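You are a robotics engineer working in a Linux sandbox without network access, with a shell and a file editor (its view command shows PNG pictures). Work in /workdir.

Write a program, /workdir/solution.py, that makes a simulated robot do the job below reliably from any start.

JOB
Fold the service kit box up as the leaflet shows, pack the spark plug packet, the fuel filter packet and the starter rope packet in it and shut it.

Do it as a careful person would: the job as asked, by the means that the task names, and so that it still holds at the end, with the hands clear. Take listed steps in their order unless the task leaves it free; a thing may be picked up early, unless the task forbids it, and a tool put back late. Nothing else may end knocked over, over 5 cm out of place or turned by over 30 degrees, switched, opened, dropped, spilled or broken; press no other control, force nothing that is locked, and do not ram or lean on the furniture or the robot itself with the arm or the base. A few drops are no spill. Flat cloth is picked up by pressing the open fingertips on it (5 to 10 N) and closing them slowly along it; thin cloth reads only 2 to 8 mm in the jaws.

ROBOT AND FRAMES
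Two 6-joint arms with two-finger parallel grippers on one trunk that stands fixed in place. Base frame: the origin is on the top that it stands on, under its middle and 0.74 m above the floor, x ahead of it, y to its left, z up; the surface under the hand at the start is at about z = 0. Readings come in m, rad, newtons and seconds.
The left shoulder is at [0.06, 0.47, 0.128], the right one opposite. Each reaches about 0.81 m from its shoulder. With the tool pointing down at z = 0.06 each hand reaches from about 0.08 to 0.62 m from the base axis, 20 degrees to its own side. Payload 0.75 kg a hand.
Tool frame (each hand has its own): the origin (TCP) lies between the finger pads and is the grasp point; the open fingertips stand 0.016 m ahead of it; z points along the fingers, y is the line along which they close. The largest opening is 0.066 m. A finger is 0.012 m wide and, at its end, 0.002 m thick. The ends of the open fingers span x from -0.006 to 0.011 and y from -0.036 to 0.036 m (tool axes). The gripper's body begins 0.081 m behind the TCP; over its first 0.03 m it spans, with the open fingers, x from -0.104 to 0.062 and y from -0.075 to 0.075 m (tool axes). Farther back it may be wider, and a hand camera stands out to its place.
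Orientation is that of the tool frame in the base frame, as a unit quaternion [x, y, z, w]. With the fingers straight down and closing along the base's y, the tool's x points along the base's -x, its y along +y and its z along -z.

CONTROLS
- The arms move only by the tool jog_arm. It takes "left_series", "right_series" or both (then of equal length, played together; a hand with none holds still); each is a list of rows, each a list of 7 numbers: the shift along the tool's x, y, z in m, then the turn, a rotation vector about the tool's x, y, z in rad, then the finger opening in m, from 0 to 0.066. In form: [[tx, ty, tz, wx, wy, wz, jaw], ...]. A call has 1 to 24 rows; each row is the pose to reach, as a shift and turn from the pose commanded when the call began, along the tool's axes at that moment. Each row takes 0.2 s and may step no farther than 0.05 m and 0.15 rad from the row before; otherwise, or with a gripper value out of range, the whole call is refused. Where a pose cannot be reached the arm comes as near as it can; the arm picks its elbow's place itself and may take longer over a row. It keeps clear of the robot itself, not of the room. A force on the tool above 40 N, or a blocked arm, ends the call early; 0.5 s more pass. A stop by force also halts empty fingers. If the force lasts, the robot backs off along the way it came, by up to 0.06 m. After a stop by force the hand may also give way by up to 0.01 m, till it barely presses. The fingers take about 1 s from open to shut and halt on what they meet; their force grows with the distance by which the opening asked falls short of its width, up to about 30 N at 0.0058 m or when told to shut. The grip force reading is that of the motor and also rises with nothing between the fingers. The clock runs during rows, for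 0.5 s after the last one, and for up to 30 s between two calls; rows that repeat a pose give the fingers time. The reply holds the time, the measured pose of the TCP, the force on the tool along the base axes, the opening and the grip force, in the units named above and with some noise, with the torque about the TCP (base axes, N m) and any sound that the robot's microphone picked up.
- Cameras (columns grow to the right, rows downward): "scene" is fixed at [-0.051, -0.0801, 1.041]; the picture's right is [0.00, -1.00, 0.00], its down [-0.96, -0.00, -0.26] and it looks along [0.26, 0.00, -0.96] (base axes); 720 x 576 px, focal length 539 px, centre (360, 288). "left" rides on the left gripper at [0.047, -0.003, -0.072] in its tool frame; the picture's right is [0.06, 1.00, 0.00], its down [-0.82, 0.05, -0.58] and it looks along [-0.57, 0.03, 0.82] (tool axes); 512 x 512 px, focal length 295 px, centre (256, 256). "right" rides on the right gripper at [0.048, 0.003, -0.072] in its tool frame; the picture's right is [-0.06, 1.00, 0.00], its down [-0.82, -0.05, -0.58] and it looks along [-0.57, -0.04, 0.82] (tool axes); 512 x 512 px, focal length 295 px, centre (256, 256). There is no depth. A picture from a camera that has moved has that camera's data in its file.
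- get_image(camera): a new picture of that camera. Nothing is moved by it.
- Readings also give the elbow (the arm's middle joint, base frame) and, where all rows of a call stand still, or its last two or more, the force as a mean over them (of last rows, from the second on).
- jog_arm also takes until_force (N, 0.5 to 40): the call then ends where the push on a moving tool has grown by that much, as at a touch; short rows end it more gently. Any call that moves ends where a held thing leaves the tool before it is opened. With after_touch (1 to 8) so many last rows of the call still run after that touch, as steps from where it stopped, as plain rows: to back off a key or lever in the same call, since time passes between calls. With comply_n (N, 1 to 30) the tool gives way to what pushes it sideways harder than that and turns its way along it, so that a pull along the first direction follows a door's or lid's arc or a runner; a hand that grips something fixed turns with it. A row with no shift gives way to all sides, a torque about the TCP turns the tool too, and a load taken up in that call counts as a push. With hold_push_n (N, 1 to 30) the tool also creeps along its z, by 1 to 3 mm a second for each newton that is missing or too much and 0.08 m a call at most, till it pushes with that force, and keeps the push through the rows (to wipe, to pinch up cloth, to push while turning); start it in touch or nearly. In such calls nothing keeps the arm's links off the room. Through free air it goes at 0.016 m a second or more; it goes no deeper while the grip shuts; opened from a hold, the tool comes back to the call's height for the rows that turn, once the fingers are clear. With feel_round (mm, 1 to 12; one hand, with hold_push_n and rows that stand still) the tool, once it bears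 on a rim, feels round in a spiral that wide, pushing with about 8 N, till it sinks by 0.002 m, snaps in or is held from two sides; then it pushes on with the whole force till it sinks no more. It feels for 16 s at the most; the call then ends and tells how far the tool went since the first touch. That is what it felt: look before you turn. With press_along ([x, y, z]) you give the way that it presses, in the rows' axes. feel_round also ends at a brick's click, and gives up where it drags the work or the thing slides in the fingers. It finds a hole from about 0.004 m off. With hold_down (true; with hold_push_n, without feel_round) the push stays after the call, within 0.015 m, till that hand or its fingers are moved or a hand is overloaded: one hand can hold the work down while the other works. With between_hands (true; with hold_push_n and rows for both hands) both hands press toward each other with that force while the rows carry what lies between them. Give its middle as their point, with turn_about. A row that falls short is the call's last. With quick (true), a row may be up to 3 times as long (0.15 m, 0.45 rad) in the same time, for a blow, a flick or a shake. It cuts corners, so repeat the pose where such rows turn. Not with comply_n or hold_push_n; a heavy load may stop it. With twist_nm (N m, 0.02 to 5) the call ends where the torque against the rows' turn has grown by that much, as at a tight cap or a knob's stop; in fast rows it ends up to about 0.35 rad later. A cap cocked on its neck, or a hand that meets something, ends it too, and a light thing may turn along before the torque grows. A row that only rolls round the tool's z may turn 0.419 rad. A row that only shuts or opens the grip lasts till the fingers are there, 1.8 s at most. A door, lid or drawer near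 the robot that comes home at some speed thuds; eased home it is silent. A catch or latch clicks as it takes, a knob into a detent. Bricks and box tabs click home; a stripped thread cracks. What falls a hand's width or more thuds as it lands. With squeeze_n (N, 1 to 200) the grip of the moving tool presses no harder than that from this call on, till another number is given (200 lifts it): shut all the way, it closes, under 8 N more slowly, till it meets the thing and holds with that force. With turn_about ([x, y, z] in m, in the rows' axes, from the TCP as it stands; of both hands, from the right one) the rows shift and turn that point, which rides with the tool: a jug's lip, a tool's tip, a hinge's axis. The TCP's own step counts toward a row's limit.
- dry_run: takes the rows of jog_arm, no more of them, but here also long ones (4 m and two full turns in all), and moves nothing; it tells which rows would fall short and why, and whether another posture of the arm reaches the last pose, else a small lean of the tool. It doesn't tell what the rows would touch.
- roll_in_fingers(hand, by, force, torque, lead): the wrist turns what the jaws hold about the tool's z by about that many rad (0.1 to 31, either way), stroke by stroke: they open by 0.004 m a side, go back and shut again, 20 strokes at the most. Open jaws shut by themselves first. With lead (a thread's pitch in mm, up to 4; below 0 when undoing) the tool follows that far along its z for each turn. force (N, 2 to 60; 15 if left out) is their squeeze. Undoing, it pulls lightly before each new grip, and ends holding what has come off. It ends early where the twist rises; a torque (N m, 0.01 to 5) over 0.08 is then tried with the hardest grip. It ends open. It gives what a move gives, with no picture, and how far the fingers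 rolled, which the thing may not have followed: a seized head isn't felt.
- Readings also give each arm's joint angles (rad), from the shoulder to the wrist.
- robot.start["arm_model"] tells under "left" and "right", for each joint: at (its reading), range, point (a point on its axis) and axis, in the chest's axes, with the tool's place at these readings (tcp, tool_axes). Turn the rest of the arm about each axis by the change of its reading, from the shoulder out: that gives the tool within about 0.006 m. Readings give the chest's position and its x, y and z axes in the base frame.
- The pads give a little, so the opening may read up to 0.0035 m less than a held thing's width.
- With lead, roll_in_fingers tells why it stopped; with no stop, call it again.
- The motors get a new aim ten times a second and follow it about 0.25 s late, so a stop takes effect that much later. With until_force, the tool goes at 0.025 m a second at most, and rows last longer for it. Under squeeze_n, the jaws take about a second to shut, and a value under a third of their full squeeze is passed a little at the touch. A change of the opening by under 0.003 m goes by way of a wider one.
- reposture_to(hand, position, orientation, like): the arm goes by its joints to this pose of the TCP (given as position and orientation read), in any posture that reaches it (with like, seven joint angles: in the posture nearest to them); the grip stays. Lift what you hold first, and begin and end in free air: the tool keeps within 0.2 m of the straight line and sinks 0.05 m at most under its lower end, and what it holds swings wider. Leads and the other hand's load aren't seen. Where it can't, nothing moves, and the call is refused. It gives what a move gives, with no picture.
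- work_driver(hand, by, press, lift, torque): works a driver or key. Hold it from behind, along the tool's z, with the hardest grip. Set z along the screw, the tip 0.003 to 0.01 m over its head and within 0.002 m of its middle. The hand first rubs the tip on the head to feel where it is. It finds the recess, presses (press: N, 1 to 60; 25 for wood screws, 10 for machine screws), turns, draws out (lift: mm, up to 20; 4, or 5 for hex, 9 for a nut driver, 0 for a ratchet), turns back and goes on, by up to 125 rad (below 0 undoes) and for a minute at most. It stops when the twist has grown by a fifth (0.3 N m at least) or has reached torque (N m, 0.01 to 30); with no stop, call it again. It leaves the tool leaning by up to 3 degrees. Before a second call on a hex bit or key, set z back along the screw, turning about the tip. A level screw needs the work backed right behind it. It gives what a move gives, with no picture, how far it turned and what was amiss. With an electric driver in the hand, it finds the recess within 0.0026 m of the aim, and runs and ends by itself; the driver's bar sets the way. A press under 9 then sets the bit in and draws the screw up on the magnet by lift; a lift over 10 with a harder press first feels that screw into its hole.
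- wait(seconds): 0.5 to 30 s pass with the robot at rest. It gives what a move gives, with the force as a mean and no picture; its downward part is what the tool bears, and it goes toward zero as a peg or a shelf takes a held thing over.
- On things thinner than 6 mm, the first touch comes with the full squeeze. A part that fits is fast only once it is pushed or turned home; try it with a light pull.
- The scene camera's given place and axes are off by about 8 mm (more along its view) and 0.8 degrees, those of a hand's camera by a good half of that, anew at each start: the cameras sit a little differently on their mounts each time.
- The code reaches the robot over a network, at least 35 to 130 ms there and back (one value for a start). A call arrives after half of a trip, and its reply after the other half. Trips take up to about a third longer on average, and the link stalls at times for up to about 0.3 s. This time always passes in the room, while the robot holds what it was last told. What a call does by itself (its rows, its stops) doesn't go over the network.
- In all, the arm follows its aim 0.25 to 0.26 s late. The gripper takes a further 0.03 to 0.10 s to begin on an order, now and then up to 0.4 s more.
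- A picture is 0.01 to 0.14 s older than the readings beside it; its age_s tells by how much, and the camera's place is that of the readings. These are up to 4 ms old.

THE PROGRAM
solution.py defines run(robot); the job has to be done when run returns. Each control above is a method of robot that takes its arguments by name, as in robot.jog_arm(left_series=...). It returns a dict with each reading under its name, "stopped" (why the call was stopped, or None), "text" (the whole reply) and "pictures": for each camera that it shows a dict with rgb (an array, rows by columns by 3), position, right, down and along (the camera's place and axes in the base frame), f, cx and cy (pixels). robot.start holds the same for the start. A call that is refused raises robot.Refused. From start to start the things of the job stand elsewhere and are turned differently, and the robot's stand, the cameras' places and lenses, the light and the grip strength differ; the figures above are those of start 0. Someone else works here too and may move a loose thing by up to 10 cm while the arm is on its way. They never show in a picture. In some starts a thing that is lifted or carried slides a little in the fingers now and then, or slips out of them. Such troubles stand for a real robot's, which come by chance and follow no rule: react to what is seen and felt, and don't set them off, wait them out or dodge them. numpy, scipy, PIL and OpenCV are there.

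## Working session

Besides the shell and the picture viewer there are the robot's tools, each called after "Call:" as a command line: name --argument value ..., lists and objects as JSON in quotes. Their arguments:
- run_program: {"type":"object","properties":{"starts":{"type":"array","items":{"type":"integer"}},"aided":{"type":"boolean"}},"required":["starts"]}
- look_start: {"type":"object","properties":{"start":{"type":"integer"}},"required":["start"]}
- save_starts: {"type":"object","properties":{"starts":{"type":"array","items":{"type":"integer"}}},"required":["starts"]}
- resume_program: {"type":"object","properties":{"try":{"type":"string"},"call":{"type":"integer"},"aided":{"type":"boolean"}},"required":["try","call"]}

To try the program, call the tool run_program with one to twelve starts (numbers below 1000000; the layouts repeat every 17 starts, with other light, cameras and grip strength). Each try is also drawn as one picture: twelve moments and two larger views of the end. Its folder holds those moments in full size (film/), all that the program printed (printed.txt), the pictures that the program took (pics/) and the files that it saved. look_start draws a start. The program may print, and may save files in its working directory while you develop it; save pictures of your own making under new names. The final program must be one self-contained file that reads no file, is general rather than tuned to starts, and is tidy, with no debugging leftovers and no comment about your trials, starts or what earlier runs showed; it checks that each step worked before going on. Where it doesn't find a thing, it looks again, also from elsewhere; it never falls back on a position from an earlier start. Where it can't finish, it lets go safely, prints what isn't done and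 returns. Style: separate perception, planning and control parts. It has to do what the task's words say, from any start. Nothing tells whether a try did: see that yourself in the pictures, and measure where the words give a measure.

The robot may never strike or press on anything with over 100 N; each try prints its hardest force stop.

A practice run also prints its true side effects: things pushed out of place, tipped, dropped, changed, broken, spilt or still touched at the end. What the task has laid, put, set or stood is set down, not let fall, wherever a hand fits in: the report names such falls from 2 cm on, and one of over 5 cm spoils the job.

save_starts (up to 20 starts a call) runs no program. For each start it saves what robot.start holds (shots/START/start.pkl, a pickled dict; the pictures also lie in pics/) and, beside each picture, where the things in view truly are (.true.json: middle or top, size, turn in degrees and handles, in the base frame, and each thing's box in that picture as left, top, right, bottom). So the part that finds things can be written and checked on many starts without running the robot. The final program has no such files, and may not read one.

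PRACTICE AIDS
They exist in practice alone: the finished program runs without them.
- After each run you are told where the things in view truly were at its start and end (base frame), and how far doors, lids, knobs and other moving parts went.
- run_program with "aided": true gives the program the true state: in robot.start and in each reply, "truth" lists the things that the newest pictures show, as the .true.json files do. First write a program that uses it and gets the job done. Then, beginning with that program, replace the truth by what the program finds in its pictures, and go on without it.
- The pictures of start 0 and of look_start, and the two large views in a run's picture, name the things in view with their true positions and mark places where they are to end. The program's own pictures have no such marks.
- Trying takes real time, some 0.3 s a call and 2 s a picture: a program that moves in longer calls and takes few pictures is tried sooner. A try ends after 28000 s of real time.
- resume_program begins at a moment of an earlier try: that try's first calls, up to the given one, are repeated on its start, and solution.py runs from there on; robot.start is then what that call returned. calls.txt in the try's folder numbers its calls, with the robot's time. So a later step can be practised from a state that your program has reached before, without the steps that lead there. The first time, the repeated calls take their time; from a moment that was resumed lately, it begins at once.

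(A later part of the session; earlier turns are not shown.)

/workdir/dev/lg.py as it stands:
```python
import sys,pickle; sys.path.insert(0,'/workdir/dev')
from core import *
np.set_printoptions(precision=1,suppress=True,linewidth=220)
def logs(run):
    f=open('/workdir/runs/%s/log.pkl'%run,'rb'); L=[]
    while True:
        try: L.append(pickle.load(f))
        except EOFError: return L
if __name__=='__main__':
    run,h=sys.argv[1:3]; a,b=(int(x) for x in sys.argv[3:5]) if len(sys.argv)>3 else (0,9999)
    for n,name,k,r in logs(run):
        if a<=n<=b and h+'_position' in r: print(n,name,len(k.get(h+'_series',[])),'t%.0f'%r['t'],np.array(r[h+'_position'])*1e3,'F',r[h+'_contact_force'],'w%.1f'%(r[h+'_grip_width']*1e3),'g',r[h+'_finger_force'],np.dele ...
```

```bash
cd /workdir; cat dev/sh.py; cat src/60_job.py
```

```text
# sh.py run: say.txt and the calls of each shut
import sys,re,subprocess
from an import *
seen=set(); run=sys.argv[1]; t=open('/workdir/runs/%s/say.txt'%run).read()
for l in t.splitlines():
    m=re.search(r'SHUT lid @(\d+)',l)
    if m and m.group(1) not in seen: seen.add(m.group(1)); print(l[:150]); h=re.search(r'@\d+ (\w)',l).group(1); report(run,int(m.group(1))+3,int(m.group(1))+int(sys.argv[2]) if len(sys.argv)>2 else int(m.group(1))+7,h)
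print(t.splitlines()[-1])
# ======================================================================================
# Control: moving about and looking
# ======================================================================================


class Mover:
    """Moves the hands about the room."""

    def __init__(self, robot):
        self.estimator, self.room = Estimator(), Room()
        self.servo, self.planner = Servo(robot, self.estimator), Planner(self.room, self.estimator)
        self.held = None            # the hand that presses the carton down, and its pose on the carton
        self.packed = {}            # the packets in the carton, placed in its frame

    @property
    def carton(self):
        return self.estimator.carton

    @property
    def place(self):
        return table_place(self.carton)

    @property
    def angles(self):
        return self.estimator.angles

    def holding(self, hand):
        return bool(self.held) and self.held[0] == hand

    def obstacles(self, arms=()):
        """Balls for the carton, what is in it, and these arms."""
        return np.vstack([carton_balls(self.angles, table=self.carton)] + [packet_balls(packet, self.carton) for packet in self.packed.values()]
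                         + [arm_balls(hand, self.servo.joints(hand), self.servo.arms[hand].jaw) for hand in arms])

    def go(self, hand, point, load=0.0, may_park=True):
        """Take a hand through free air to a waypoint; the other hand makes room if it has to."""
        def way():
            return self.planner.transit(hand, self.servo.joints(hand), goal, (self.servo.arms[hand].jaw, point.jaw), self.obstacles([other]), load)

        goal, other = solve_joints(hand, point.pose), OTHER[hand]
        self.servo.synchronise(hand)
        may_park = may_park and not self.holding(other)
        if may_park and gap_between(arm_balls(hand, goal, JAW_OPEN), arm_balls(other, self.servo.joints(other), JAW_OPEN)) < 0.04:
            self.park(other, False)
        rows = way()
        if rows is None and may_park:
            self.park(other, False)
            rows = way()
        if rows is None:
            raise NoWay("the %s hand has no free way" % hand)
        self.servo.follow({hand: [(q, point.jaw, NO_FORCE) for q in rows]}, free=not load)
        if np.linalg.norm((self.servo.tool(hand) - point.pose)[:3, 3]) > 0.012:
            self.servo.guess_command(hand)
            self.servo.synchronise(hand)
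            self.servo.move(hand, [point])

    def park(self, hand, other_too=True):
        if self.holding(hand):
            self.let_go()
        if np.abs(self.servo.tool(hand) - Planner.PARKED[hand]).max() > 0.08:
            self.go(hand, Waypoint(Planner.PARKED[hand], JAW_OPEN), may_park=other_too)

    def play(self, hand, waypoints, step=0.01, **options):
        """Follow waypoints given in the carton's frame."""
        braced = self.holding(OTHER[hand]) and options.get("onward", False)
        self.servo.move(hand, placed(self.carton, waypoints), step, 0.14, braced=braced, **options)

    def let_go(self):
        if self.held:
            hand, self.held = self.held[0], None
            here = self.servo.tool(hand)
            try:
                self.servo.move(hand, [(here, None), (raised(here, 0.004), None), (withdrawn(raised(here, 0.004), HOVER), None)], 0.012)
            except Trouble:
                self.back_off(hand)

    def back_off(self, hand):
        """Ease the fingers open and draw them out of whatever they are at."""
        self.servo.carrying, jaw = False, min(self.servo.arms[hand].jaw + 0.014, JAW_OPEN)
        for distance, height in ((0.0, 0.0), (0.03, 0.005), (0.0, 0.045)):
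            with contextlib.suppress(Trouble):
                self.servo.move(hand, [(withdrawn(raised(self.servo.tool(hand), height), distance), jaw)], 0.01, squeeze_n=200)


class Observer(Mover):
    """Keeps the estimates of the carton and the other things true to the pictures."""

    SURVEY = [(0.16, 0.34), (0.16, 0.08), (0.42, 0.46), (0.42, 0.16), (0.62, 0.2), (0.32, -0.1), (0.62, 0.45), (0.2, -0.3), (0.1, 0.12)]

    def __init__(self, robot):
        super().__init__(robot)
        self.views = {camera: self.servo.view(camera, picture) for camera, picture in robot.start["pictures"].items()}
        self.calibrated = self.oriented = False
        self.unknown = {}           # the panels whose folds are yet to be measured, and their ranges

    def see(self, camera):
        self.views[camera] = self.servo.view(camera)
        return self.views[camera]

    def look(self, camera):
        """Refine the carton's estimate by a new picture; tells whether the picture bears it out."""
        fit = self.estimator.fit_carton(self.see(camera), self.unknown)
        if fit.good:
            self.estimator.accept(fit)
        self.note_packets(self.views[camera])
        return fit.good

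    def look_at(self, point, distance, tried, hands=HANDS, panels=()):
        """Point a free hand's camera at point, otherwise than from the poses tried, and so that the folds of these panels
        show well; gives that hand."""
        options = []
        for hand, stretch in itertools.product(hands, (1, 1.5)):
            if self.holding(hand):
                continue
            poses, costs = self.planner.viewpoints(hand, point, distance * stretch, self.obstacles(self.held[:1] if self.held else ()))
            costs = costs + stretch + 0.25 * np.abs(solve_joints(hand, poses) - self.servo.joints(hand)).max(-1)
            for before in tried:
                costs += 2.5 * np.exp(-((poses - before) ** 2).sum((1, 2)) / 1.5)
            options += [(costs[k] - sum(np.log(self.estimator.sensitivity(self.views[hand], poses[k], name) + 100) for name in panels)
                         / max(len(panels), 1), hand, poses[k]) for k in np.argsort(costs)[:30]]
        for _, hand, T in sorted(options, key=lambda option: option[0])[:4]:
            with contextlib.suppress(NoWay):
                self.go(hand, Waypoint(T, JAW_OPEN))
                tried.append(T)
                return hand
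        if not self.held:
            raise Trouble("no hand can look there")
        self.let_go()
        return self.look_at(point, distance, tried, hands, panels)

    # ---- the carton ----

    def find_carton(self, spread=(0.13, 0.13, 50 * DEG)):
        """Seek the carton round about its last place, first from afar."""
        place, tried = self.place, []
        for attempt in range(6):
            view = self.see(self.look_at(np.r_[place[:2], 0], 0.2, tried) if attempt else "scene")
            fit = self.estimator.fit_carton(view, self.unknown)
            if fit.share < 0.85 or not fit.good:
                other = seek_carton(self.estimator, view, place - spread, place + spread)
                fit = other if other.matched > 80 and other.matched * other.share > 1.1 * fit.matched * fit.share else fit
            if fit.good:
                self.estimator.accept(fit)
                self.note_packets(view)
                return
        raise Trouble("the carton is nowhere to be seen")

    def measure(self):
        """Find the unknown folds, which may lie anywhere in their ranges, by looking at them from several sides."""
        tried, sightings = [], []
        if self.may_be_shut:
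            self.estimator.expect_folds(tucked(88 * DEG, 0), 0.06)
            for camera in ("scene",) + HANDS:
                self.note_contents(self.see(camera))
        for attempt in range(7):
            middles = [transform(panel_pose(self.angles, name), lifted(PANELS[name].outline.mean(0), 0.0)) for name in self.unknown]
            view = self.see(self.look_at(transform(self.carton, np.mean(middles, 0)), 0.14, tried, panels=self.unknown))
            self.note_contents(view)
            rough = self.estimator.fit_carton(view, self.unknown)
            if rough.matched < 35 or rough.share < 0.35:
                self.estimator.loosen(0.008, 0.06)
                if attempt % 2:
                    with contextlib.suppress(Trouble):
                        self.find_carton()
                continue
            sightings.append((view, self.estimator.carton_eye(view, rough.state)))
            folds, clear = scan_folds(sightings, self.angles, self.unknown)
            self.estimator.expect_folds(folds, 0.06)
            if "inner wall" in folds and is_rolled(folds):
                self.estimator.expect_folds(ROLLED, 0.015)
            elif "inner wall" in folds and fold_of(folds, "inner wall") > 20 * DEG:
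                self.estimator.blur_front()
            if len(sightings) >= (2 if clear else 4) and self.estimator.confirm([view for view, _ in sightings], self.unknown):
                self.unknown = {}
                return
        raise Trouble("the pictures do not show how the %s stands" % list(self.unknown)[0])

    @property
    def may_be_shut(self):
        return "lid" in self.unknown and self.unknown["lid"][1] > 90 * DEG

    def note_contents(self, view):
        """If the packets show, the lid has sprung open."""
        if self.may_be_shut and shows_contents(view, self.estimator.carton_eye(view, self.estimator.state)):
            self.unknown["lid"] = np.array([-3, 68]) * DEG
            self.estimator.expect_folds(SPRUNG, 0.06)

    # ---- the other things ----

    def note_leaflet(self, views):
        place = find_leaflet(self.estimator, views, 0.3 if self.calibrated else 1.0)
        self.room.leaflet = self.room.leaflet if place is None else place

    def note_packets(self, view):
        """Take over from a picture the packets that it shows better than before, or elsewhere; gives what it shows."""
        found = find_packets(view, self.estimator.eye(view)) if self.calibrated and not self.servo.carrying else {}
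        for name, packet in found.items():
            known = self.packet(name)
            if known is None or packet.doubt < ROUGH and (packet.doubt < known.doubt + 0.001
                                                          or np.linalg.norm((packet.place - known.place)[:2]) > 0.02 + 3 * packet.doubt):
                self.put_on_record(name, packet)
        return found

    def packet(self, name):
        """A packet as placed in the base frame, or None."""
        if name in self.packed:
            return self.packed[name]._replace(place=table_place(self.carton @ table_pose(*self.packed[name].place)))
        return self.room.packets.get(name)

    def put_on_record(self, name, packet):
        self.forget(name)
        local = table_place(inverse(self.carton) @ table_pose(*packet.place))
        if abs(local[0]) < HALF_WIDTH and abs(local[1]) < HALF_DEPTH and self.angles["inner wall"] > 60 * DEG:
            self.packed[name] = packet._replace(place=local)
        else:
            self.room.packets[name] = packet

    def forget(self, name):
        self.packed.pop(name, None)
        self.room.packets.pop(name, None)

    def sight_packet(self, name):
        """Look at a packet from nearby, seeking it all over the table if need be."""
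        spots, tried = [np.array(spot) for spot in self.SURVEY], []
        self.note_packets(self.see("scene"))
        for _ in range(len(spots) + 8):
            known = self.packet(name)
            if known is None and not spots:
                break
            with contextlib.suppress(Trouble):
                hand = self.look_at(np.r_[known.place[:2] if known else spots.pop(0), 0.01], 0.12 if known else 0.2, tried if known else [])
                seen = self.note_packets(self.see(hand)).get(name)
                if seen and seen.doubt < 0.008:
                    self.put_on_record(name, seen)
                    return
                if seen:
                    self.put_on_record(name, seen)
                elif known and len(tried) % 2 == 0:
                    self.forget(name)
                    spots.insert(0, known.place[:2])
        raise Trouble("the %s packet is nowhere to be seen" % name)

    # ---- at the start ----

    def get_bearings(self):
        """Find everything, and learn from the flat blank how the arms and cameras are out of true."""
        views = list(self.views.values())
        for hand in HANDS:
            self.servo.synchronise(hand)
            self.servo.move(hand, [(Planner.PARKED[hand], JAW_OPEN)], 0.035, free=True)
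        views.append(self.see("scene"))
        self.note_leaflet(views)
        self.estimator.place_carton((0.22, -0.08, 0), 0.02, 0.1)
        self.find_carton((0.24, 0.34, np.pi))
        for hand in HANDS:
            views += self._calibrate(hand)
        self.calibrated = True
        self.note_leaflet(views)
        for spot in self.SURVEY[:4]:
            with contextlib.suppress(Trouble):
                views.append(self.see(self.look_at(np.r_[spot, 0], 0.2, [])))
        self.note_leaflet(views)
        trinkets = []
        for view in views[3:]:
            self.note_packets(view)
            trinkets += find_trinkets(view, self.estimator.eye(view))
        for name in PACKETS:
            if self.packet(name) is None:
                self.sight_packet(name)
        for place in trinkets[::-1]:
            if all(np.linalg.norm(place - other) > gap for other, gap in
                   [(self.packet("spark plug").place[:2], 0.06)] + [(other, 0.025) for other in self.room.trinkets]):
                self.room.trinkets.append(place)
        self.oriented = True

    def _calibrate(self, hand):
        views, tried, mounted = [], [], False
        spots = [transform(self.carton, [x, y, 0]) for x, y in ((-0.07, 0), (0.07, 0), (0, -0.08), (0, 0.13))]
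        spots = sorted(spots, key=lambda spot: np.linalg.norm(spot - SHOULDER[hand]))
        for attempt in range(8):
            with contextlib.suppress(Trouble):
                view = self.see(self.look_at(spots[attempt % 2], (0.17, 0.12)[len(views) > 1], tried, [hand]))
                fingers = self.estimator.fit_fingers(view)
                if not mounted and fingers.share > 0.8:
                    self.estimator.accept(fingers)
                    mounted = True
                fit = self.estimator.fit_carton(view)
                if fit.good and fit.share > 0.7:
                    self.estimator.accept(fit)
                    views.append(view)
                else:
                    self.find_carton()
            if mounted and len(views) >= 4:
                break
        self.park(hand)
        if len(views) < 2:
            raise Trouble("the %s camera does not show the carton" % hand)
< truncated lines 306-390 >
... = way * np.clip(way @ self.miss(hand, legs["reach"][-1]), -0.005, 0.005)
        self.servo.shift_aim(hand, self.carton[:3, :3] @ felt)
        self.play(hand, placed(pose(felt), legs["work"]), onward=True)
        self.play(hand, legs["leave"], onward=True)

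    def _fold(self, hand, legs):
        self.play(hand, legs["reach"])
        self.play(hand, legs["work"], 0.006, onward=True)
        self.play(hand, legs["back"] + legs["leave"], onward=True)

    def _bend(self, hand, legs):
        self._pinch(hand, legs, 200)

    def _pinch(self, hand, legs, squeeze=12):
        self.play(hand, legs["reach"])
        if np.linalg.norm(self.miss(hand, legs["reach"][-1])) > 0.009:
            raise Trouble("the fingers did not get round the card")
        self.servo.grip(hand, 0.0, squeeze_n=squeeze)
        self.play(hand, legs["work"])
        self.play(hand, legs["back"], onward=True)
        self.play(hand, legs["leave"], squeeze_n=200)

    def _roll(self, hand, legs):
        self.play(hand, legs["reach"])
        self.play(hand, legs["work"], 0.004, onward=True)
        self.servo.grip(hand, 0.0)
        here = inverse(self.carton) @ self.servo.tool(hand)
        for _ in range(3):
            with contextlib.suppress(Overload):
                self.play(hand, [point._replace(pose=here) for point in legs["tuck"]], onward=True)
            if self.servo.arms[hand].jaw < 0.0105:
                break
            self.play(hand, [Waypoint(here, self.servo.arms[hand].jaw + 0.003)] * 3, onward=True)
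            self.servo.grip(hand, 0.0)
        self.play(hand, [point._replace(pose=here) for point in legs["seat"]], onward=True)
        self.play(hand, legs["leave"], onward=True)

    def _latch(self, hand, legs):
        self.play(hand, legs["reach"], 0.008)
        self.play(hand, legs["work"], onward=True)
        self.play(hand, legs["leave"], onward=True)

    def _shut(self, hand, legs):
        self.play(hand, legs["reach"])
        self.play(hand, legs["work"], onward=True)
        self.play(hand, legs["tuck"], 0.005, onward=True)
        if not self.sink(hand, legs["enter"], (5, 8, 11), 0.0015):
            raise Trouble("the flap has come down on the front wall")
        self.let_go()
        self._press_home(hand, legs)

    def _press_home(self, hand, legs):
        self.sink(hand, legs["home"], (7, 10, 13, 16, 19), 0.001)
        self.play(hand, legs["leave"], onward=True)

    def sink(self, hand, waypoints, pushes, tolerance):
        """Follow the waypoints, then push down harder and harder; tells whether the tool gets as low as the last of them."""
        last = waypoints[-1]
        self.play(hand, waypoints, 0.005, onward=True)
        for push in pushes:
            if self.miss(hand, last)[2] > tolerance:
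                self.play(hand, [last._replace(force=-push * EZ)] * 2, onward=True)
        return self.miss(hand, last)[2] <= tolerance

    # ---- sliding the carton ----

    def slide(self, goal):
        """Slide the carton to the planner's place number goal, in legs with a look after each."""
        self.let_go()
        left = []
        while len(left) < 3 or left[-1] < left[-3] - 0.01:
            here = self.place
            route = self.planner.route(self.angles, here, goal)
            efforts = np.r_[0, np.cumsum(self.planner.effort(np.diff(route, axis=0)))]
            left.append(efforts[-1])
            if efforts[-1] < 0.016:
                return
            room = self.planner.carton_clearance(self.angles, route[efforts < 0.2]).min()
            hand, handle, count = self.planner.slide_grip(self.angles, route[efforts < np.interp(room, [0.01, 0.05], [0.11, 0.22])])
            if hand is None:
                raise Trouble("no hand can slide the carton")
            self.park(OTHER[hand])
            with contextlib.suppress(Moved):
                self.hover(hand, handle.hover)
                try:
                    with self.touching(hand):
                        self._drag(hand, handle, route[:count] + np.outer(np.linspace(1, 0, count), Planner.moves(here, self.place)))
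                finally:
                    if not self.look(hand):
                        self.find_carton()
        raise Trouble("the carton does not slide as it should")

    def _drag(self, hand, handle, route):
        grip = handle.grip
        if handle.pinch:
            self.play(hand, [grip])
            self.servo.grip(hand, 0.0)
            carried = Waypoint(raised(grip.pose, 0.002), 0.0)
        else:
            carried = self.press(hand, grip)
        try:
            self.servo.move(hand, [placed(T, [carried])[0] for T in table_pose(*route.T)], 0.014, 0.1, onward=True)
        finally:
            self.estimator.place_carton(table_place(self.servo.tool(hand) @ inverse(grip.pose)), 0.008, 0.06)
        self.play(hand, [Waypoint(grip.pose, grip.jaw), handle.hover], 0.012)

    # ---- carrying packets ----

    def carry(self, name, goals, costs):
        """Take a packet to one of the goals (poses), or part of the way there."""
        self.let_go()
        if self.packet(name) is None or self.packet(name).doubt > 0.02:
            self.sight_packet(name)
        for _ in range(5):
            packet = self.packet(name)
            self.forget(name)
            plan = self.planner.carry(packet, goals, costs, self.obstacles())
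            self.put_on_record(name, packet)
            if plan is None:
                self.put_on_record(name, packet._replace(doubt=ROUGH))
                raise Trouble("no hand can carry the %s packet" % name)
            hand, grasp, width, goal = plan
            self.park(OTHER[hand])
            self.go(hand, Waypoint(withdrawn(table_pose(*packet.place) @ grasp, 0.07), JAW_OPEN))
            seen = self.note_packets(self.see(hand)).get(name)
            if not seen or seen.doubt > 0.008:
                self.sight_packet(name)
                if np.linalg.norm((self.packet(name).place - packet.place)[:2]) > 0.004:
                    continue
                seen = self.packet(name)
                self.go(hand, Waypoint(withdrawn(table_pose(*packet.place) @ grasp, 0.07), JAW_OPEN))
            turn = wrap(2 * (seen.place[2] - packet.place[2])) / 2
            self.put_on_record(name, seen)
            if np.linalg.norm((seen.place - packet.place)[:2]) < 0.015 and abs(turn) < 12 * DEG and seen.size == packet.size:
                start = raised(table_pose(*seen.place[:2], packet.place[2] + turn), CARD * (name in self.packed))
                return self._transfer(name, hand, start @ grasp, goal @ grasp, width, packet._replace(place=table_place(goal), doubt=0.01))
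        raise Trouble("the %s packet does not lie still" % name)

    def _transfer(self, name, hand, start, goal, width, arrived):
        arm, (wide, narrow) = self.servo.arms[hand], (min(width + extra, JAW_OPEN) for extra in (0.02, 0.008))
        self.forget(name)
        with self.touching(hand):
            self.servo.move(hand, [(withdrawn(start, 0.035), wide), (withdrawn(start, 0.008), wide), (start, wide)], 0.009)
            self.servo.grip(hand, 0.0, squeeze_n=18)
            if abs(arm.jaw - width - 0.001) > 0.007:
                raise Trouble("the fingers have missed the %s packet" % name)
            self.servo.carrying = True
            for target in (goal, goal, start, start):       # what cannot be taken there is put back
                down = self._set_down(hand, target, arrived.size[0] / 2 - 0.01)
                if arm.jaw < width - 0.008:
                    raise Trouble("the %s packet has slipped out" % name)
                if down:
                    break
            self.servo.carrying, here = False, self.servo.tool(hand)
            self.servo.move(hand, [(here, narrow)] * 3 + [(raised(here, 0.07), narrow), (raised(here, 0.08), JAW_OPEN)], 0.012, squeeze_n=200)
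        self.put_on_record(name, arrived._replace(place=table_place(target @ inverse(goal) @ table_pose(*arrived.place))))
        seen = self.note_packets(self.see(hand)).get(name)
        if not seen or seen.doubt > 0.008:
            self.sight_packet(name)

    def _set_down(self, hand, target, load):
        """Take what the hand holds to the tool pose target, and feel it touch down; tells whether that worked."""
        def over(T):
            near = gap_between(balls_of(T[None, :3, 3], 0.06), self.obstacles()) < 0
            return raised(T, max(target[2, 3] + (0.07 if near else 0.03) - T[2, 3], 0))

        try:
            self.servo.move(hand, [(over(self.servo.tool(hand)), 0.0)], 0.012)
            self.go(hand, Waypoint(over(target), 0.0), load)
            self.servo.move(hand, [(raised(target, 0.012), 0.0)], 0.01)
            self.servo.move(hand, [(target, 0.0), (target, 0.0, -4 * EZ), (target, 0.0, -4 * EZ)], 0.004, onward=True)
        except Trouble:
            return False
        return self.servo.tool(hand)[2, 3] - target[2, 3] < 0.012


class Job(Worker):
    """Decides from what is seen which step is due, till the box is shut."""

    ASIDE = 0.37        # beyond this y, a packet is out of the way of the folding
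    PARKING = table_pose(*np.array(list(itertools.product((0.33, 0.42, 0.5), (0.44, 0.53), np.arange(12) * np.pi / 6))).T)

    def __init__(self, robot):
        super().__init__(robot)
        self.tries, self.shunned, self.done = Counter(), [], False
        self.postures = {}          # for each move, the hands and postures with which it has been tried

    @property
    def latched(self):
        return self.servo.clicks >= 2

    def work(self):
        troubles = 0
        while not self.done:
            try:
                self.next_step()
            except MISHAPS as trouble:
                troubles += 1
                print("Trying again, as %s." % trouble)
                if troubles > 30:
                    raise
                self.let_go()

    def attempt(self, what, limit):
        self.tries[what] += 1
        if self.tries[what] > limit:
            raise Stuck("%s has been tried too often" % what[1])

    def next_step(self):
        if not self.oriented:
            self.attempt(("look", "finding the things"), 3)
            return self.get_bearings()
        if self.unknown:
            return self.measure()
        moves = [move for move in next_moves(self.angles, self.tries, self.latched) if not self.packed or move[1] == "flap"]
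        astray = [name for name in PACKETS if name not in self.packed and (self.packet(name) is None or self.packet(name).place[1] < self.ASIDE)]
        unpacked = [name for name in PACKETS
                    if name not in self.packed or not (in_carton(self.packed[name]) or self.tries["pack", name] > 4 or is_ajar(self.angles))]
        if lid_slope(self.angles) < 4 * DEG:
            self.done = True
        elif moves and astray:
            name = min(astray, key=lambda name: self.tries["aside", name])
            self.attempt(("aside", name), 8)
            self.carry(name, self.PARKING, 0.5 * np.linalg.norm(self.PARKING[:, :2, 3] - [0.33, 0.44], axis=1))
        elif moves:
            self.fold(moves)
        elif unpacked:
            self.pack(unpacked[0])
        else:
            self.fold([(shut_step, "lid")])

    def pack(self, name):
        self.attempt(("pack", name), 9)
        self.estimator.loosen(0.002, 0.015)
        self.find_carton()
        if self.tries["pack", name] % 3 == 0:
            self.relocate(self.options([(shut_step, "lid")]))
        goals, costs = slots(name)
        self.carry(name, self.carton @ goals, costs)

    def options(self, moves):
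        return [(Choices(maker(self.angles, name), self.postures.get((maker, name), ())), (maker, name)) for maker, name in moves]

    def fold(self, moves):
        """Make the move that goes best from here, or slide the carton to where some do."""
        options = self.options(moves)
        arrived = self.shunned and Planner.effort(Planner.moves(self.shunned[-1], self.place)) < 0.03
        stances = [self.planner.stance(choices, self.carton, self.held) for choices, _ in options]
        stance, (choices, move) = max(zip(stances, options), key=lambda pair: pair[0].score + 0.3 * (pair[1][1][0] is fold_step))
        if stance.score > (0.2 if arrived else 0.4):
            self.postures.setdefault(move, []).append((stance.hand, stance.posture))
            self.take_stance(stance)
            self.attempt(move, 14 if move[0] is lift_step else 7)
            self.shunned = self.shunned[-1:]
            self.perform(choices.step, stance)
        else:
            self.relocate(options)

    def relocate(self, options):
        """Slide the carton to another place, which suits these moves and those that follow."""
        self.attempt(("slide", "sliding the carton"), 24)
        self.let_go()
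        for enough in (0.4, 0.2):
            goal = self.planner.best_place(self.angles, self.place, self.agenda(options), self.shunned + [self.place], enough)
            if goal is not None:
                self.shunned.append(self.planner.places[goal])
                return self.slide(goal)
        self.shunned.append(self.place)
        raise Trouble("no place suits the next step")

    def agenda(self, options):
        """The groups of tasks that are due, as far ahead as is worth planning for."""
        angles, tries, latched = self.angles, Counter(self.tries), self.latched
        for _ in range(3):
            tasks = [[choices] + ([Choices(fold_step(choices.step.shapes[-1], name))] if maker is lift_step else [])
                     for choices, (maker, name) in options]
            yield tasks
            before, kind = angles, options[0][0].step.kind
            tries.update(move for _, move in options)
            for task in tasks:
                angles = {**angles, **{name: angle for name, angle in task[-1].step.shapes[-1].items() if angle != before[name]}}
            if options[0][0].step.panel == "lid":
                return
            latched = latched or kind == "latch"
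            options = [(Choices(maker(angles, name)), (maker, name)) for maker, name in next_moves(angles, tries, latched) or [(shut_step, "lid")]]

    def clear_away(self):
        with contextlib.suppress(Trouble):
            self.let_go()
        for hand in HANDS + HANDS:
            with contextlib.suppress(Trouble):
                self.park(hand)

    def undone(self):
        folding = not self.packed and next_moves(self.angles, self.tries, self.latched)
        return ", ".join(["folding the box up"] * bool(folding) + ["packing the %s packet" % name for name in PACKETS if name not in self.packed]
                         + ["shutting the box"] * (not self.done))


def run(robot):
    job = Job(robot)
    try:
        job.work()
    except (Stuck, *MISHAPS) as trouble:
        print("Giving up, as %s." % trouble)
    job.clear_away()
    print("Not done: %s." % job.undone() if job.undone() else "The box is folded, packed and shut.")
```

```bash
cd /workdir; sed -n 300,395p src/60_job.py; cat dev/an.py; cd dev; for s in 215 216 225; do grep -n -E "SHUT|BEND flap|SABOT|!|lid" ../runs/097_start$s/say.txt | tail -22 | cut -c1-220; echo; done
```

```text
# ======================================================================================
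# Control: the job
# ======================================================================================


class Worker(Observer):
    """Does single steps on the carton and the packets."""

    def hover(self, hand, point):
        """Take a hand to a waypoint over the carton, and see that the carton is still there."""
        before = self.place
        self.go(hand, placed(self.carton, [point])[0])
        self.estimator.loosen(0.002, 0.015, 0.01)
        sure = self.look(hand)
        if not sure:
            self.find_carton()
        if Planner.effort(Planner.moves(before, self.place)) > 0.018:
            raise Moved("the carton has moved")
        if not sure:
            self.go(hand, placed(self.carton, [point])[0])

    def miss(self, hand, point):
        """How far the tool is from a waypoint, along the carton's axes."""
        return transform(inverse(self.carton) @ self.servo.tool(hand), TIP) - transform(point.pose, TIP)

    @contextlib.contextmanager
    def touching(self, hand):
        try:
            yield
        except Trouble:
            self.back_off(hand)
            raise

    # ---- holding the carton down ----

    def press(self, hand, point):
        """Touch down lightly, then press from the height that was felt; gives the waypoint at that height."""
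        self.play(hand, [Waypoint(raised(point.pose, 0.007), point.jaw), Waypoint(point.pose, point.jaw),
                         Waypoint(point.pose, point.jaw, -5 * EZ)], 0.006)
        felt = self.miss(hand, point)[2]
        if abs(felt) > 0.006:
            raise Trouble("the %s hand did not come down on the card" % hand)
        point = point._replace(pose=raised(point.pose, felt))
        self.play(hand, [point._replace(force=-5 * EZ), point], onward=True)
        return point

    def hold(self, hand, T):
        self.hover(hand, Waypoint(raised(T, HOVER), 0.045))
        with self.touching(hand):
            self.play(hand, [Waypoint(raised(T, 0.014), 0.0)], free=True)
            self.press(hand, Waypoint(T, 0.0, bracing(NO_FORCE)))
        self.held = hand, T

    # ---- strokes ----

    def take_stance(self, stance):
        hand = stance.hand
        if stance.hold is None:
            self.let_go()
            self.park(OTHER[hand])
        elif not (self.holding(OTHER[hand]) and np.allclose(self.held[1], stance.hold) and self.servo.arms[OTHER[hand]].exact):
            self.let_go()
            self.park(hand)
            self.hold(OTHER[hand], stance.hold)
        self.hover(hand, stance.stroke.legs["hover"][0])

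    def perform(self, step, stance):
        """Play the stroke; what has come of it is then unknown."""
        try:
            with self.touching(stance.hand):
                getattr(self, "_" + step.kind)(stance.hand, stance.stroke.legs)
            self.servo.overloads = 0
            self.estimator.expect_folds({name: angle for name, angle in step.shapes[-1].items() if angle != step.shapes[0][name]}, 0.06)
        finally:
            self.estimator.loosen(0.005, 0.04, 0.03)
            self.unknown = scans_after(step)

    def _lift(self, hand, legs):
        self.play(hand, legs["hover"] + legs["reach"][:1])
        self.play(hand, legs["reach"][1:], 0.003, onward=True)
        way = unit(legs["reach"][-1].force * [1, 1, 0])
        felt = way * np.clip(way @ self.miss(hand, legs["reach"][-1]), -0.005, 0.005)
        self.servo.shift_aim(hand, self.carton[:3, :3] @ felt)
        self.play(hand, placed(pose(felt), legs["work"]), onward=True)
        self.play(hand, legs["leave"], onward=True)

    def _fold(self, hand, legs):
        self.play(hand, legs["reach"])
        self.play(hand, legs["work"], 0.006, onward=True)
        self.play(hand, legs["back"] + legs["leave"], onward=True)

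    def _bend(self, hand, legs):
        self._pinch(hand, legs, 200)

    def _pinch(self, hand, legs, squeeze=12):
# an.py run a b [hands]: fingertips and forces in the box frame, with the true folds
from lg import *
import glob
np.set_printoptions(precision=0,suppress=True,linewidth=250)
SHORT=lambda k:''.join(w[0] for w in k.split()).upper() if ' ' in k else k
nm=lambda t:t['name'].replace('service kit box ','').replace('lid wing','wing').replace('lid flap','flap')
def est(run,n):
    ws=sorted(glob.glob('/workdir/runs/%s/w*.pkl'%run)); ws=[w for w in ws if int(w[-7:-4])<=n] or ws[:1]
    E=Estimator(); E.__dict__.update(pickle.load(open(ws[-1],'rb'))['E']); return E
def report(run,a,b,hands=None):
    last={}; prev={}
    for n,name,k,r in logs(run):
        T={nm(t):t for t in r.get('truth') or []}; ch=[]
        for key,t in T.items():
            if 'now' in t and abs(t['now']-last.get(key,0))>1.5: ch.append('%s%.0f'%(SHORT(key),t['now'])); last[key]=t['now']
        if 'service kit box' in T: box=T['service kit box']
        if not(a<=n<=b) or 'left_position' not in r: continue
        E=est(run,n); C=E.carton; out=[]
        for h in HANDS:
            if (hands and h[0] not in hands) or (not hands and h+'_series' not in k): continue
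            P=pose(r[h+'_position'],Rotation.from_quat(r[h+'_orientation']).as_matrix()); q=np.delete(r[h+'_joint angles'],2)
            L=inverse(C)@E.corrected(h,q,P); w=r[h+'_grip_width']
            tips=[transform(L,fingertip(s,w))*1e3 for s in ((1,-1) if w>.004 else (0,))]
            out.append('%s%d %s F%s'%(h[0],len(k.get(h+'_series',[])),''.join(map(str,tips)),-C[:3,:3].T@r[h+'_contact_force']))
        mv=(inverse(C)@table_pose(*box['centre'][:2],box['yaw']*DEG)); mv=table_place(mv)*[1e3,1e3,1/DEG]
        print(n,' | '.join(out),'box%s'%mv,('tilt%d'%box['tilt'])*(box['tilt']>1),' '.join(ch),(r['stopped'] or '')[8:40],r.get('heard') or '')
if __name__=='__main__': report(sys.argv[1],int(sys.argv[2]),int(sys.argv[3]),*sys.argv[4:])
45:580 t1386 c119 BEND flap @571 l 0.83/0.12 (2) -> BW33 lid-5(1) flap54(50) e[-4.  3.  0.]
51:638 t1527 c130    SABOTAGE
53:658 t1563 c135 SHUT lid @638 l 0.51/0.03 (5) -> BW49 lid38 flap41(43) e[-2.  4. -0.]
57:697 t1653 c143 SHUT lid @679 l 0.61/0.12 (3) -> BW47 lid44 flap54 RFE84(90) e[-3.  3. -0.]
58:724 t1704 c147 SHUT lid @706 l 0.52/0.12 (3) -> WT91(95) BW49 lid53 flap25 e[-4.  2.  0.]
60:746 t1753 c151 BEND flap @737 l 0.92/0.00 (2) -> BW35 lid42 flap41 LW87 e[-4.  2. -0.]
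65:792 t1849 c159 SHUT lid @772 r 0.63/0.12 (5) -> BW38 lid52 flap73 LFE82(~90) RW87 e[-2.  2. -0.]
67:825 t1915 c166 SHUT lid @802 r 0.50/0.03 (7) -> BW39 lid51 flap76 e[-2.  2. -1.]
71:861 t1990 c172 SHUT lid @845 r 0.60/0.10 (5) -> BW38 lid53 flap75 LFE81(90) e[-3.  3. -1.]
74:897 t2051 c180 SHUT lid @873 r 0.42/0.10 (9) -> BW40 lid51 flap75 e[-1.  2. -0.]
79:Giving up, as lid has been tried too often.

41:511 t1230 c118 BEND flap @502 l 0.97/0.02 (2) -> BW34 flap50 e[-3.  3.  1.]
45:557 t1333 c125    SABOTAGE
47:583 t1390 c135 SHUT lid @557 l 0.53/0.03 (8) -> BW93(40) lid62(34) flap104(28) e[-4.  0.  0.]
49:602 t1424 c140 SHUT lid @589 l 0.90/0.03 (3) -> BW41 lid34 flap29 e[-3.  2.  1.]
50:619 t1462 c144 BEND flap @610 l 0.89/0.00 (2) -> BW32 lid28 flap45 e[-4.  2.  1.]
54:665 t1556 c157 SHUT lid @637 l 0.48/0.03 (5) -> BW47 lid52 flap28(24) e[-4.  2.  1.]
55:683 t1606 c161 BEND flap @674 l 0.71/0.12 (2) -> BW34 lid42 flap40 LFE82(90) RW87 e[-4.  4.  0.]
57:722 t1691 c175 SHUT lid @693 l 0.40/0.12 (10) -> BW40 lid48(52) flap74(69) RBE87 e[-3.  2. -0.]
60:764 t1781 c181 SHUT lid @732 l 0.34/0.03 (11) -> BW39(42) lid56(52) flap75(78) e[-4.  2.  0.]
66:816 t1891 c189 SHUT lid @789 r 0.64/0.10 (7) -> BW41 lid52 flap71(78) LFE83(90) LW87 RW84 e[-0.  1.  1.]
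68:841 t1935 c193 SHUT lid @824 r 0.45/0.10 (4) -> BW41 lid53 flap72 e[-3.  3.  1.]
71:Giving up, as lid has been tried too often.

42:546 t1268 c118 BEND flap @535 l 0.88/0.12 (3) -> BW34 flap50 e[ 1. -2. -0.]
49:608 t1420 c132    SABOTAGE
50:623 t1452 c136 SHUT lid @608 l 0.54/0.03 (3) -> WT86(93) IW93(86) BW47(~50) lid50(47) e[ 1. -3. -0.]
51:642 t1503 c140 BEND flap @632 l 0.78/0.12 (2) -> BW35 lid41 flap39 RFE84(90) e[ 1. -3. -1.]
52:654 t1531 c145 BEND flap @644 l 0.77/0.02 (2) -> BW29 lid34 flap42 e[ 1. -4. -0.]
54:684 t1595 c151 SHUT lid @665 l 0.39/0.03 (5) -> BW41 lid47 flap68 e[ 1. -3. -0.]
55:711 t1651 c158 SHUT lid @694 l 0.46/0.10 (5) -> BW88 lid95 flap85 e[ 1. -3. -1.]
```

```bash
cd /workdir/dev; python an.py 097_start215 772 790; echo; python an.py 097_start216 693 715; echo; python an.py 097_start225 665 682; echo;  python an.py 097_start225 694 708; echo; python an.py 097_start217 758 780
```

```text
773 r10 [ 31.  83. 137.][ 24. 144. 116.] F[ 2. -2. -5.] box[ 1.  2. -0.]    
774 l24 [-86. -59.  50.] F[ -1.   3. -22.] | r24 [ 32. -53. 142.][ 27.  10. 122.] F[  1. -12. -11.] box[  8. -13.  -8.]  lid63 RW88 RBE93 BW63  
775 l2 [-86. -59.  50.] F[ -1.   2. -23.] | r2 [ 32. -54. 141.][ 27.   8. 121.] F[  2. -13. -13.] box[  8. -14.  -9.]  RBE98  
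776 l11 [-87. -57.  50.] F[ -2.  -2. -25.] | r11 [ 20. -19. 109.][ 24.   9. 120.] F[ -4.  -5. -19.] box[  7. -13.  -9.]  flap118 RW85 RBE105 BW66 RS90  
777 l10 [-87. -58.  50.] F[ -1.   2. -24.] | r10 [ 16. -17. 101.][ 23.   8. 119.] F[ -2. -11. -31.] box[  7. -13.  -9.]  flap127 lid61 RBE108  
778 l2 [-87. -57.  51.] F[-0.  1. -2.] | r2 [ 17. -13. 103.][ 22.   9. 119.] F[-3. -2.  1.] box[  7. -14.  -9.]  flap134 RBE110 in row 2 (right hand): the force 
779 r2 [ 15. -21.  99.][ 23.  12. 122.] F[ 5.  0. -3.] box[  6. -14.  -9.]  flap72 BW63 RBE91  
780 r4 [ 21. -42. 132.][ 30.  -9. 155.] F[ 1. -1.  8.] box[  8. -17. -10.]  lid51 RBE88 BW39  
781 r5 [ 20. -46. 182.][ 29. -13. 205.] F[ 0. -2.  8.] box[  8. -17. -10.]    
782 l6 [-116.  -56.   85.] F[-9. -8.  4.] box[  8. -17. -10.]    
786  box[  9. -16. -10.]    
787 r14 [-24.  34. 206.][ 41.  45. 206.] F[-15.   2.   6.] box[  9. -16. -10.]    
789 r24 [ 78.   5. 130.][ 50.  37. 180.] F[12. -0.  1.] box[  9. -16. -10.]    

694 l9 [-25. 145. 112.][-32.  83. 134.] F[-3. -1. -7.] box[ 5.  1. -0.]    
695 l24 [-22.   8. 121.][-27. -54. 142.] F[  5. -12. -21.] | r24 [ 87. -58.  51.] F[ -1.  -4. -25.] box[ -2. -17.   9.]  lid62 LW87 LBE100 BW64  
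696 l2 [-22.   7. 120.][-27. -56. 141.] F[  6. -14. -28.] | r2 [ 87. -58.  51.] F[ -1.  -2. -23.] box[ -2. -17.  10.]  RW87 LBE103  
697 l11 [-22.   3. 119.][-19. -24. 110.] F[ 15. -10. -12.] | r11 [ 87. -58.  50.] F[ -0.  -2. -23.] box[ -2. -21.  11.]  flap120 LW85 LBE105  
698 l10 [-20.   1. 119.][-15. -22. 106.] F[-8.  7. -8.] | r10 [ 88. -58.  51.] F[ 1.  5. -1.] box[ -1. -21.  11.]  flap129 RW85 BW66 LBE107 in row 8 (left hand): the force  
699 l2 [-21.   7. 128.][-13. -29. 109.] F[-14.  11.  -2.] box[  1. -24.  11.]  flap69 BW60 LBE90  
700 l4 [-31. -10. 163.][-23. -46. 145.] F[ 1. -2.  8.] box[  1. -24.  11.]  lid52 BW42  
701 l5 [-33. -10. 215.][-25. -47. 198.] F[ 1. -1.  8.] box[  1. -24.  11.]    
702 r6 [117. -56.  88.] F[2. 3. 7.] box[  1. -24.  11.]    
706  box[ -0. -24.  11.]    
707 l10 [-56.  74. 205.][ -8.  29. 205.] F[-14.   6.  -6.] box[ -0. -24.  11.]    
709 l18 [-74.  38. 177.][-28.  86. 177.] F[-12.  -1.  -3.] box[ -0. -24.  11.]    
712  box[ -0. -24.  11.]    
713 r16 [ 68. -32. 175.][ 23. -80. 176.] F[-1. -2. -6.] box[ -0. -24.  11.]    
715 l24 [-85.  98. 148.][-97.  36. 131.] F[-1.  0. -5.] box[ 2. -1.  1.]  BW37  

666 l9 [-24. 168. 100.][-25. 106. 123.] F[-3. -2. -5.] box[-4.  2.  0.]    
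667 l24 [-26.  17. 124.][-24. -45. 146.] F[  2. -12. -26.] | r24 [ 86. -57.  50.] F[  1.  -2. -26.] box[-7. -7.  5.]  lid62 RBE94 LBE94  
668 l3 [-26.  14. 123.][-23. -48. 145.] F[  5. -16. -33.] | r3 [ 86. -57.  50.] F[ -3.   0. -26.] box[-8. -7.  5.]  RW89 LW88 RBE100 LBE99  
669 l10 [-24.   6. 119.][-23. -22. 109.] F[ 21. -10. -14.] | r10 [ 86. -57.  50.] F[ -1.  -3. -26.] box[-10. -17.  11.]  flap121 RBE104 BW66 LBE102  
670 l10 [-22.   3. 119.][-21. -15. 108.] F[-14.   6. -11.] | r10 [ 86. -57.  51.] F[-0.  1. -3.] box[ -9. -19.  10.]  flap137 lid60 RW86 LW85 WT93 IW86 RBE108 LBE106 in row 7 (left hand): the force  
671 l1 [-23.   8. 125.][-20. -23. 108.] F[-16.   9.   0.] box[ -9. -19.  10.]  flap114 lid62 RBE91 BW63 LBE89  
672 l4 [-24. -10. 163.][-21. -42. 147.] F[18. -9.  6.] box[ -9. -19.  10.]  flap69 RBE89 lid46  
673 l5 [-23. -12. 206.][-21. -43. 190.] F[10. -6.  9.] box[ -9. -19.  10.]  BW41  
674 r6 [116. -57.  86.] F[ 3. -9.  5.] box[ -9. -19.  10.]    
678  box[ -9. -18.  10.]    
679 l14 [-52.  61. 204.][  5.  28. 204.] F[-18.   6.  -6.] box[ -9. -18.  10.]  LBE86  
681 l20 [-26.  45. 210.][-54.  -1. 172.] F[-14.   7.  -1.] box[ -9. -18.  10.]    

695 l10 [  3. 124. 122.][ -4.  62. 144.] F[-2.  0. -7.] box[-3.  2.  0.]  flap92 lid56 BW36  
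696 l19 [  6.   6. 131.][ -1. -56. 152.] F[ 15. -14. -24.] | r19 [ 86. -58.  50.] F[ -2.   2. -25.] box[-4. -4.  3.] tilt7 flap69 lid60 RBE101 BW68 LBE100  
697 l7 [  1.  -5. 108.][  4. -31.  99.] F[11. -9.  0.] | r7 [ 86. -55.  50.] F[  0.  -6. -24.] box[-4. -3.  3.]  flap113 RS90 RW90 WT95 IW84 LW88 RBE98 BW80  
698 l10 [  1. -23.  77.][  6. -46.  64.] F[-18.  18.  -2.] | r10 [ 86. -55.  50.] F[  1.  -4. -23.] box[-4. -3.  3.]  flap115 lid78 RW92 BW86 RBE89  
699 r6 [116. -55.  82.] F[ 0. -0.  7.] box[-4. -1.  3.]  flap112  
700 l6 [  0. -23.  47.][  0. -68.  47.] F[-14.  10.   1.] box[-6.  5.  4.]  flap87 lid93 BW90 LBE90  
701 l11 [  3. -15. 142.][  2. -82. 142.] F[1. 0. 8.] box[-6.  5.  4.]  lid96 flap84 BW88  
705 l12 [-33.  10. 159.][ 32.  -2. 159.] F[18. -8.  7.] box[-7.  6.  5.]    
707 l19 [-343.  370.  190.][-293.  327.  190.] F[-7. -8. -6.] box[-7.  6.  5.]    
708 r12 [ 76. -14. 134.][ 33. -64. 134.] F[ 3. -9.  3.] box[-7.  6.  5.]    

759 r10 [ 38. 108. 119.][ 26. 170. 100.] F[-1. -0. -5.] box[ 8. -1. -2.]    
760 l24 [-85. -58.  50.] F[  2.  -4. -24.] | r24 [ 34. -51. 143.][ 23.  11. 125.] F[ -8.  -8. -16.] box[ 14. -13.  -9.]  lid61 LBE93  
761 l3 [-85. -58.  50.] F[  0.  -4. -24.] | r3 [ 33. -56. 142.][ 22.   7. 123.] F[ -9. -11. -22.] box[ 14. -16. -11.]  LW88 LBE98 RBE98  
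762 l10 [-85. -58.  51.] F[-0.  3.  1.] | r10 [ 15. -22. 114.][ 19.   3. 120.] F[ 8.  4. -5.] box[ 15. -21. -13.]  flap124 lid60 LW86 RW86 LBE103 BW68 in row 10 (right hand): the held 
763 l1 [-85. -58.  51.] F[ -3.  -1. -18.] | r1 [ 17. -24. 113.][ 22.   1. 120.] F[ 0. -1. -3.] box[ 16. -24. -15.]  LBE100  
764 l10 [-85. -58.  51.] F[-0.  4. -1.] | r10 [ 11. -30. 106.][ 21.  -7. 119.] F[2. 0. 0.] box[ 14. -26. -15.]  flap128 RW85 LBE107 BW70 in row 10 (right hand): the held 
765 l1 [-85. -58.  51.] F[-1.  3. -1.] | r1 [ 11. -30. 106.][ 21.  -5. 119.] F[-3. -2. -0.] box[ 14. -26. -15.]  flap126 LBE102 in row 1 (right hand): the held  
766 l1 [-86. -58.  51.] F[  1.  -2. -17.] | r1 [ 10. -32. 106.][ 20.  -9. 118.] F[ -6.  -7. -18.] box[ 13. -28. -15.]  LW84 LBE104  
767 l2 [-86. -58.  50.] F[  1.  -3. -17.] | r2 [  9. -32. 100.][ 18.  -8. 113.] F[-11.  -6. -30.] box[ 13. -28. -15.]  flap133 LBE107 BW72  
768 l2 [-86. -58.  50.] F[  2.  -2. -18.] | r2 [  9. -32.  97.][ 18.  -9. 110.] F[ -9.  -7. -29.] box[ 13. -28. -15.]  flap136 LW91 RW91 LBE105  
769 l2 [-86. -58.  50.] F[  1.  -1. -16.] | r2 [  9. -32.  93.][ 18.  -9. 106.] F[ -1.  -5. -28.] box[ 13. -28. -15.]  flap140 LBE107 BW75  
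770 r2 [  7. -39.  87.][ 20.  -4. 106.] F[ 1. -0. -0.] box[ 13. -28. -15.]  flap116 BW73 RBE89  
771 r4 [ 20. -54. 120.][ 33. -20. 139.] F[ 3. -1.  8.] box[ 14. -35. -19.]  flap83 lid53 WT93 IW86 LBE89 RS92  
772 r5 [ 20. -55. 173.][ 33. -21. 192.] F[ 1. -0.  8.] box[ 14. -35. -19.]  flap79 lid46  
773 l6 [-114.  -56.   89.] F[-1.  1.  9.] box[ 14. -35. -19.]    
777  box[ 15. -35. -18.]    
778 r12 [ -6.  28. 206.][ 52.  61. 207.] F[-17.  -3.   7.] box[ 15. -35. -18.]    
780  box[ 15. -35. -18.]    
```

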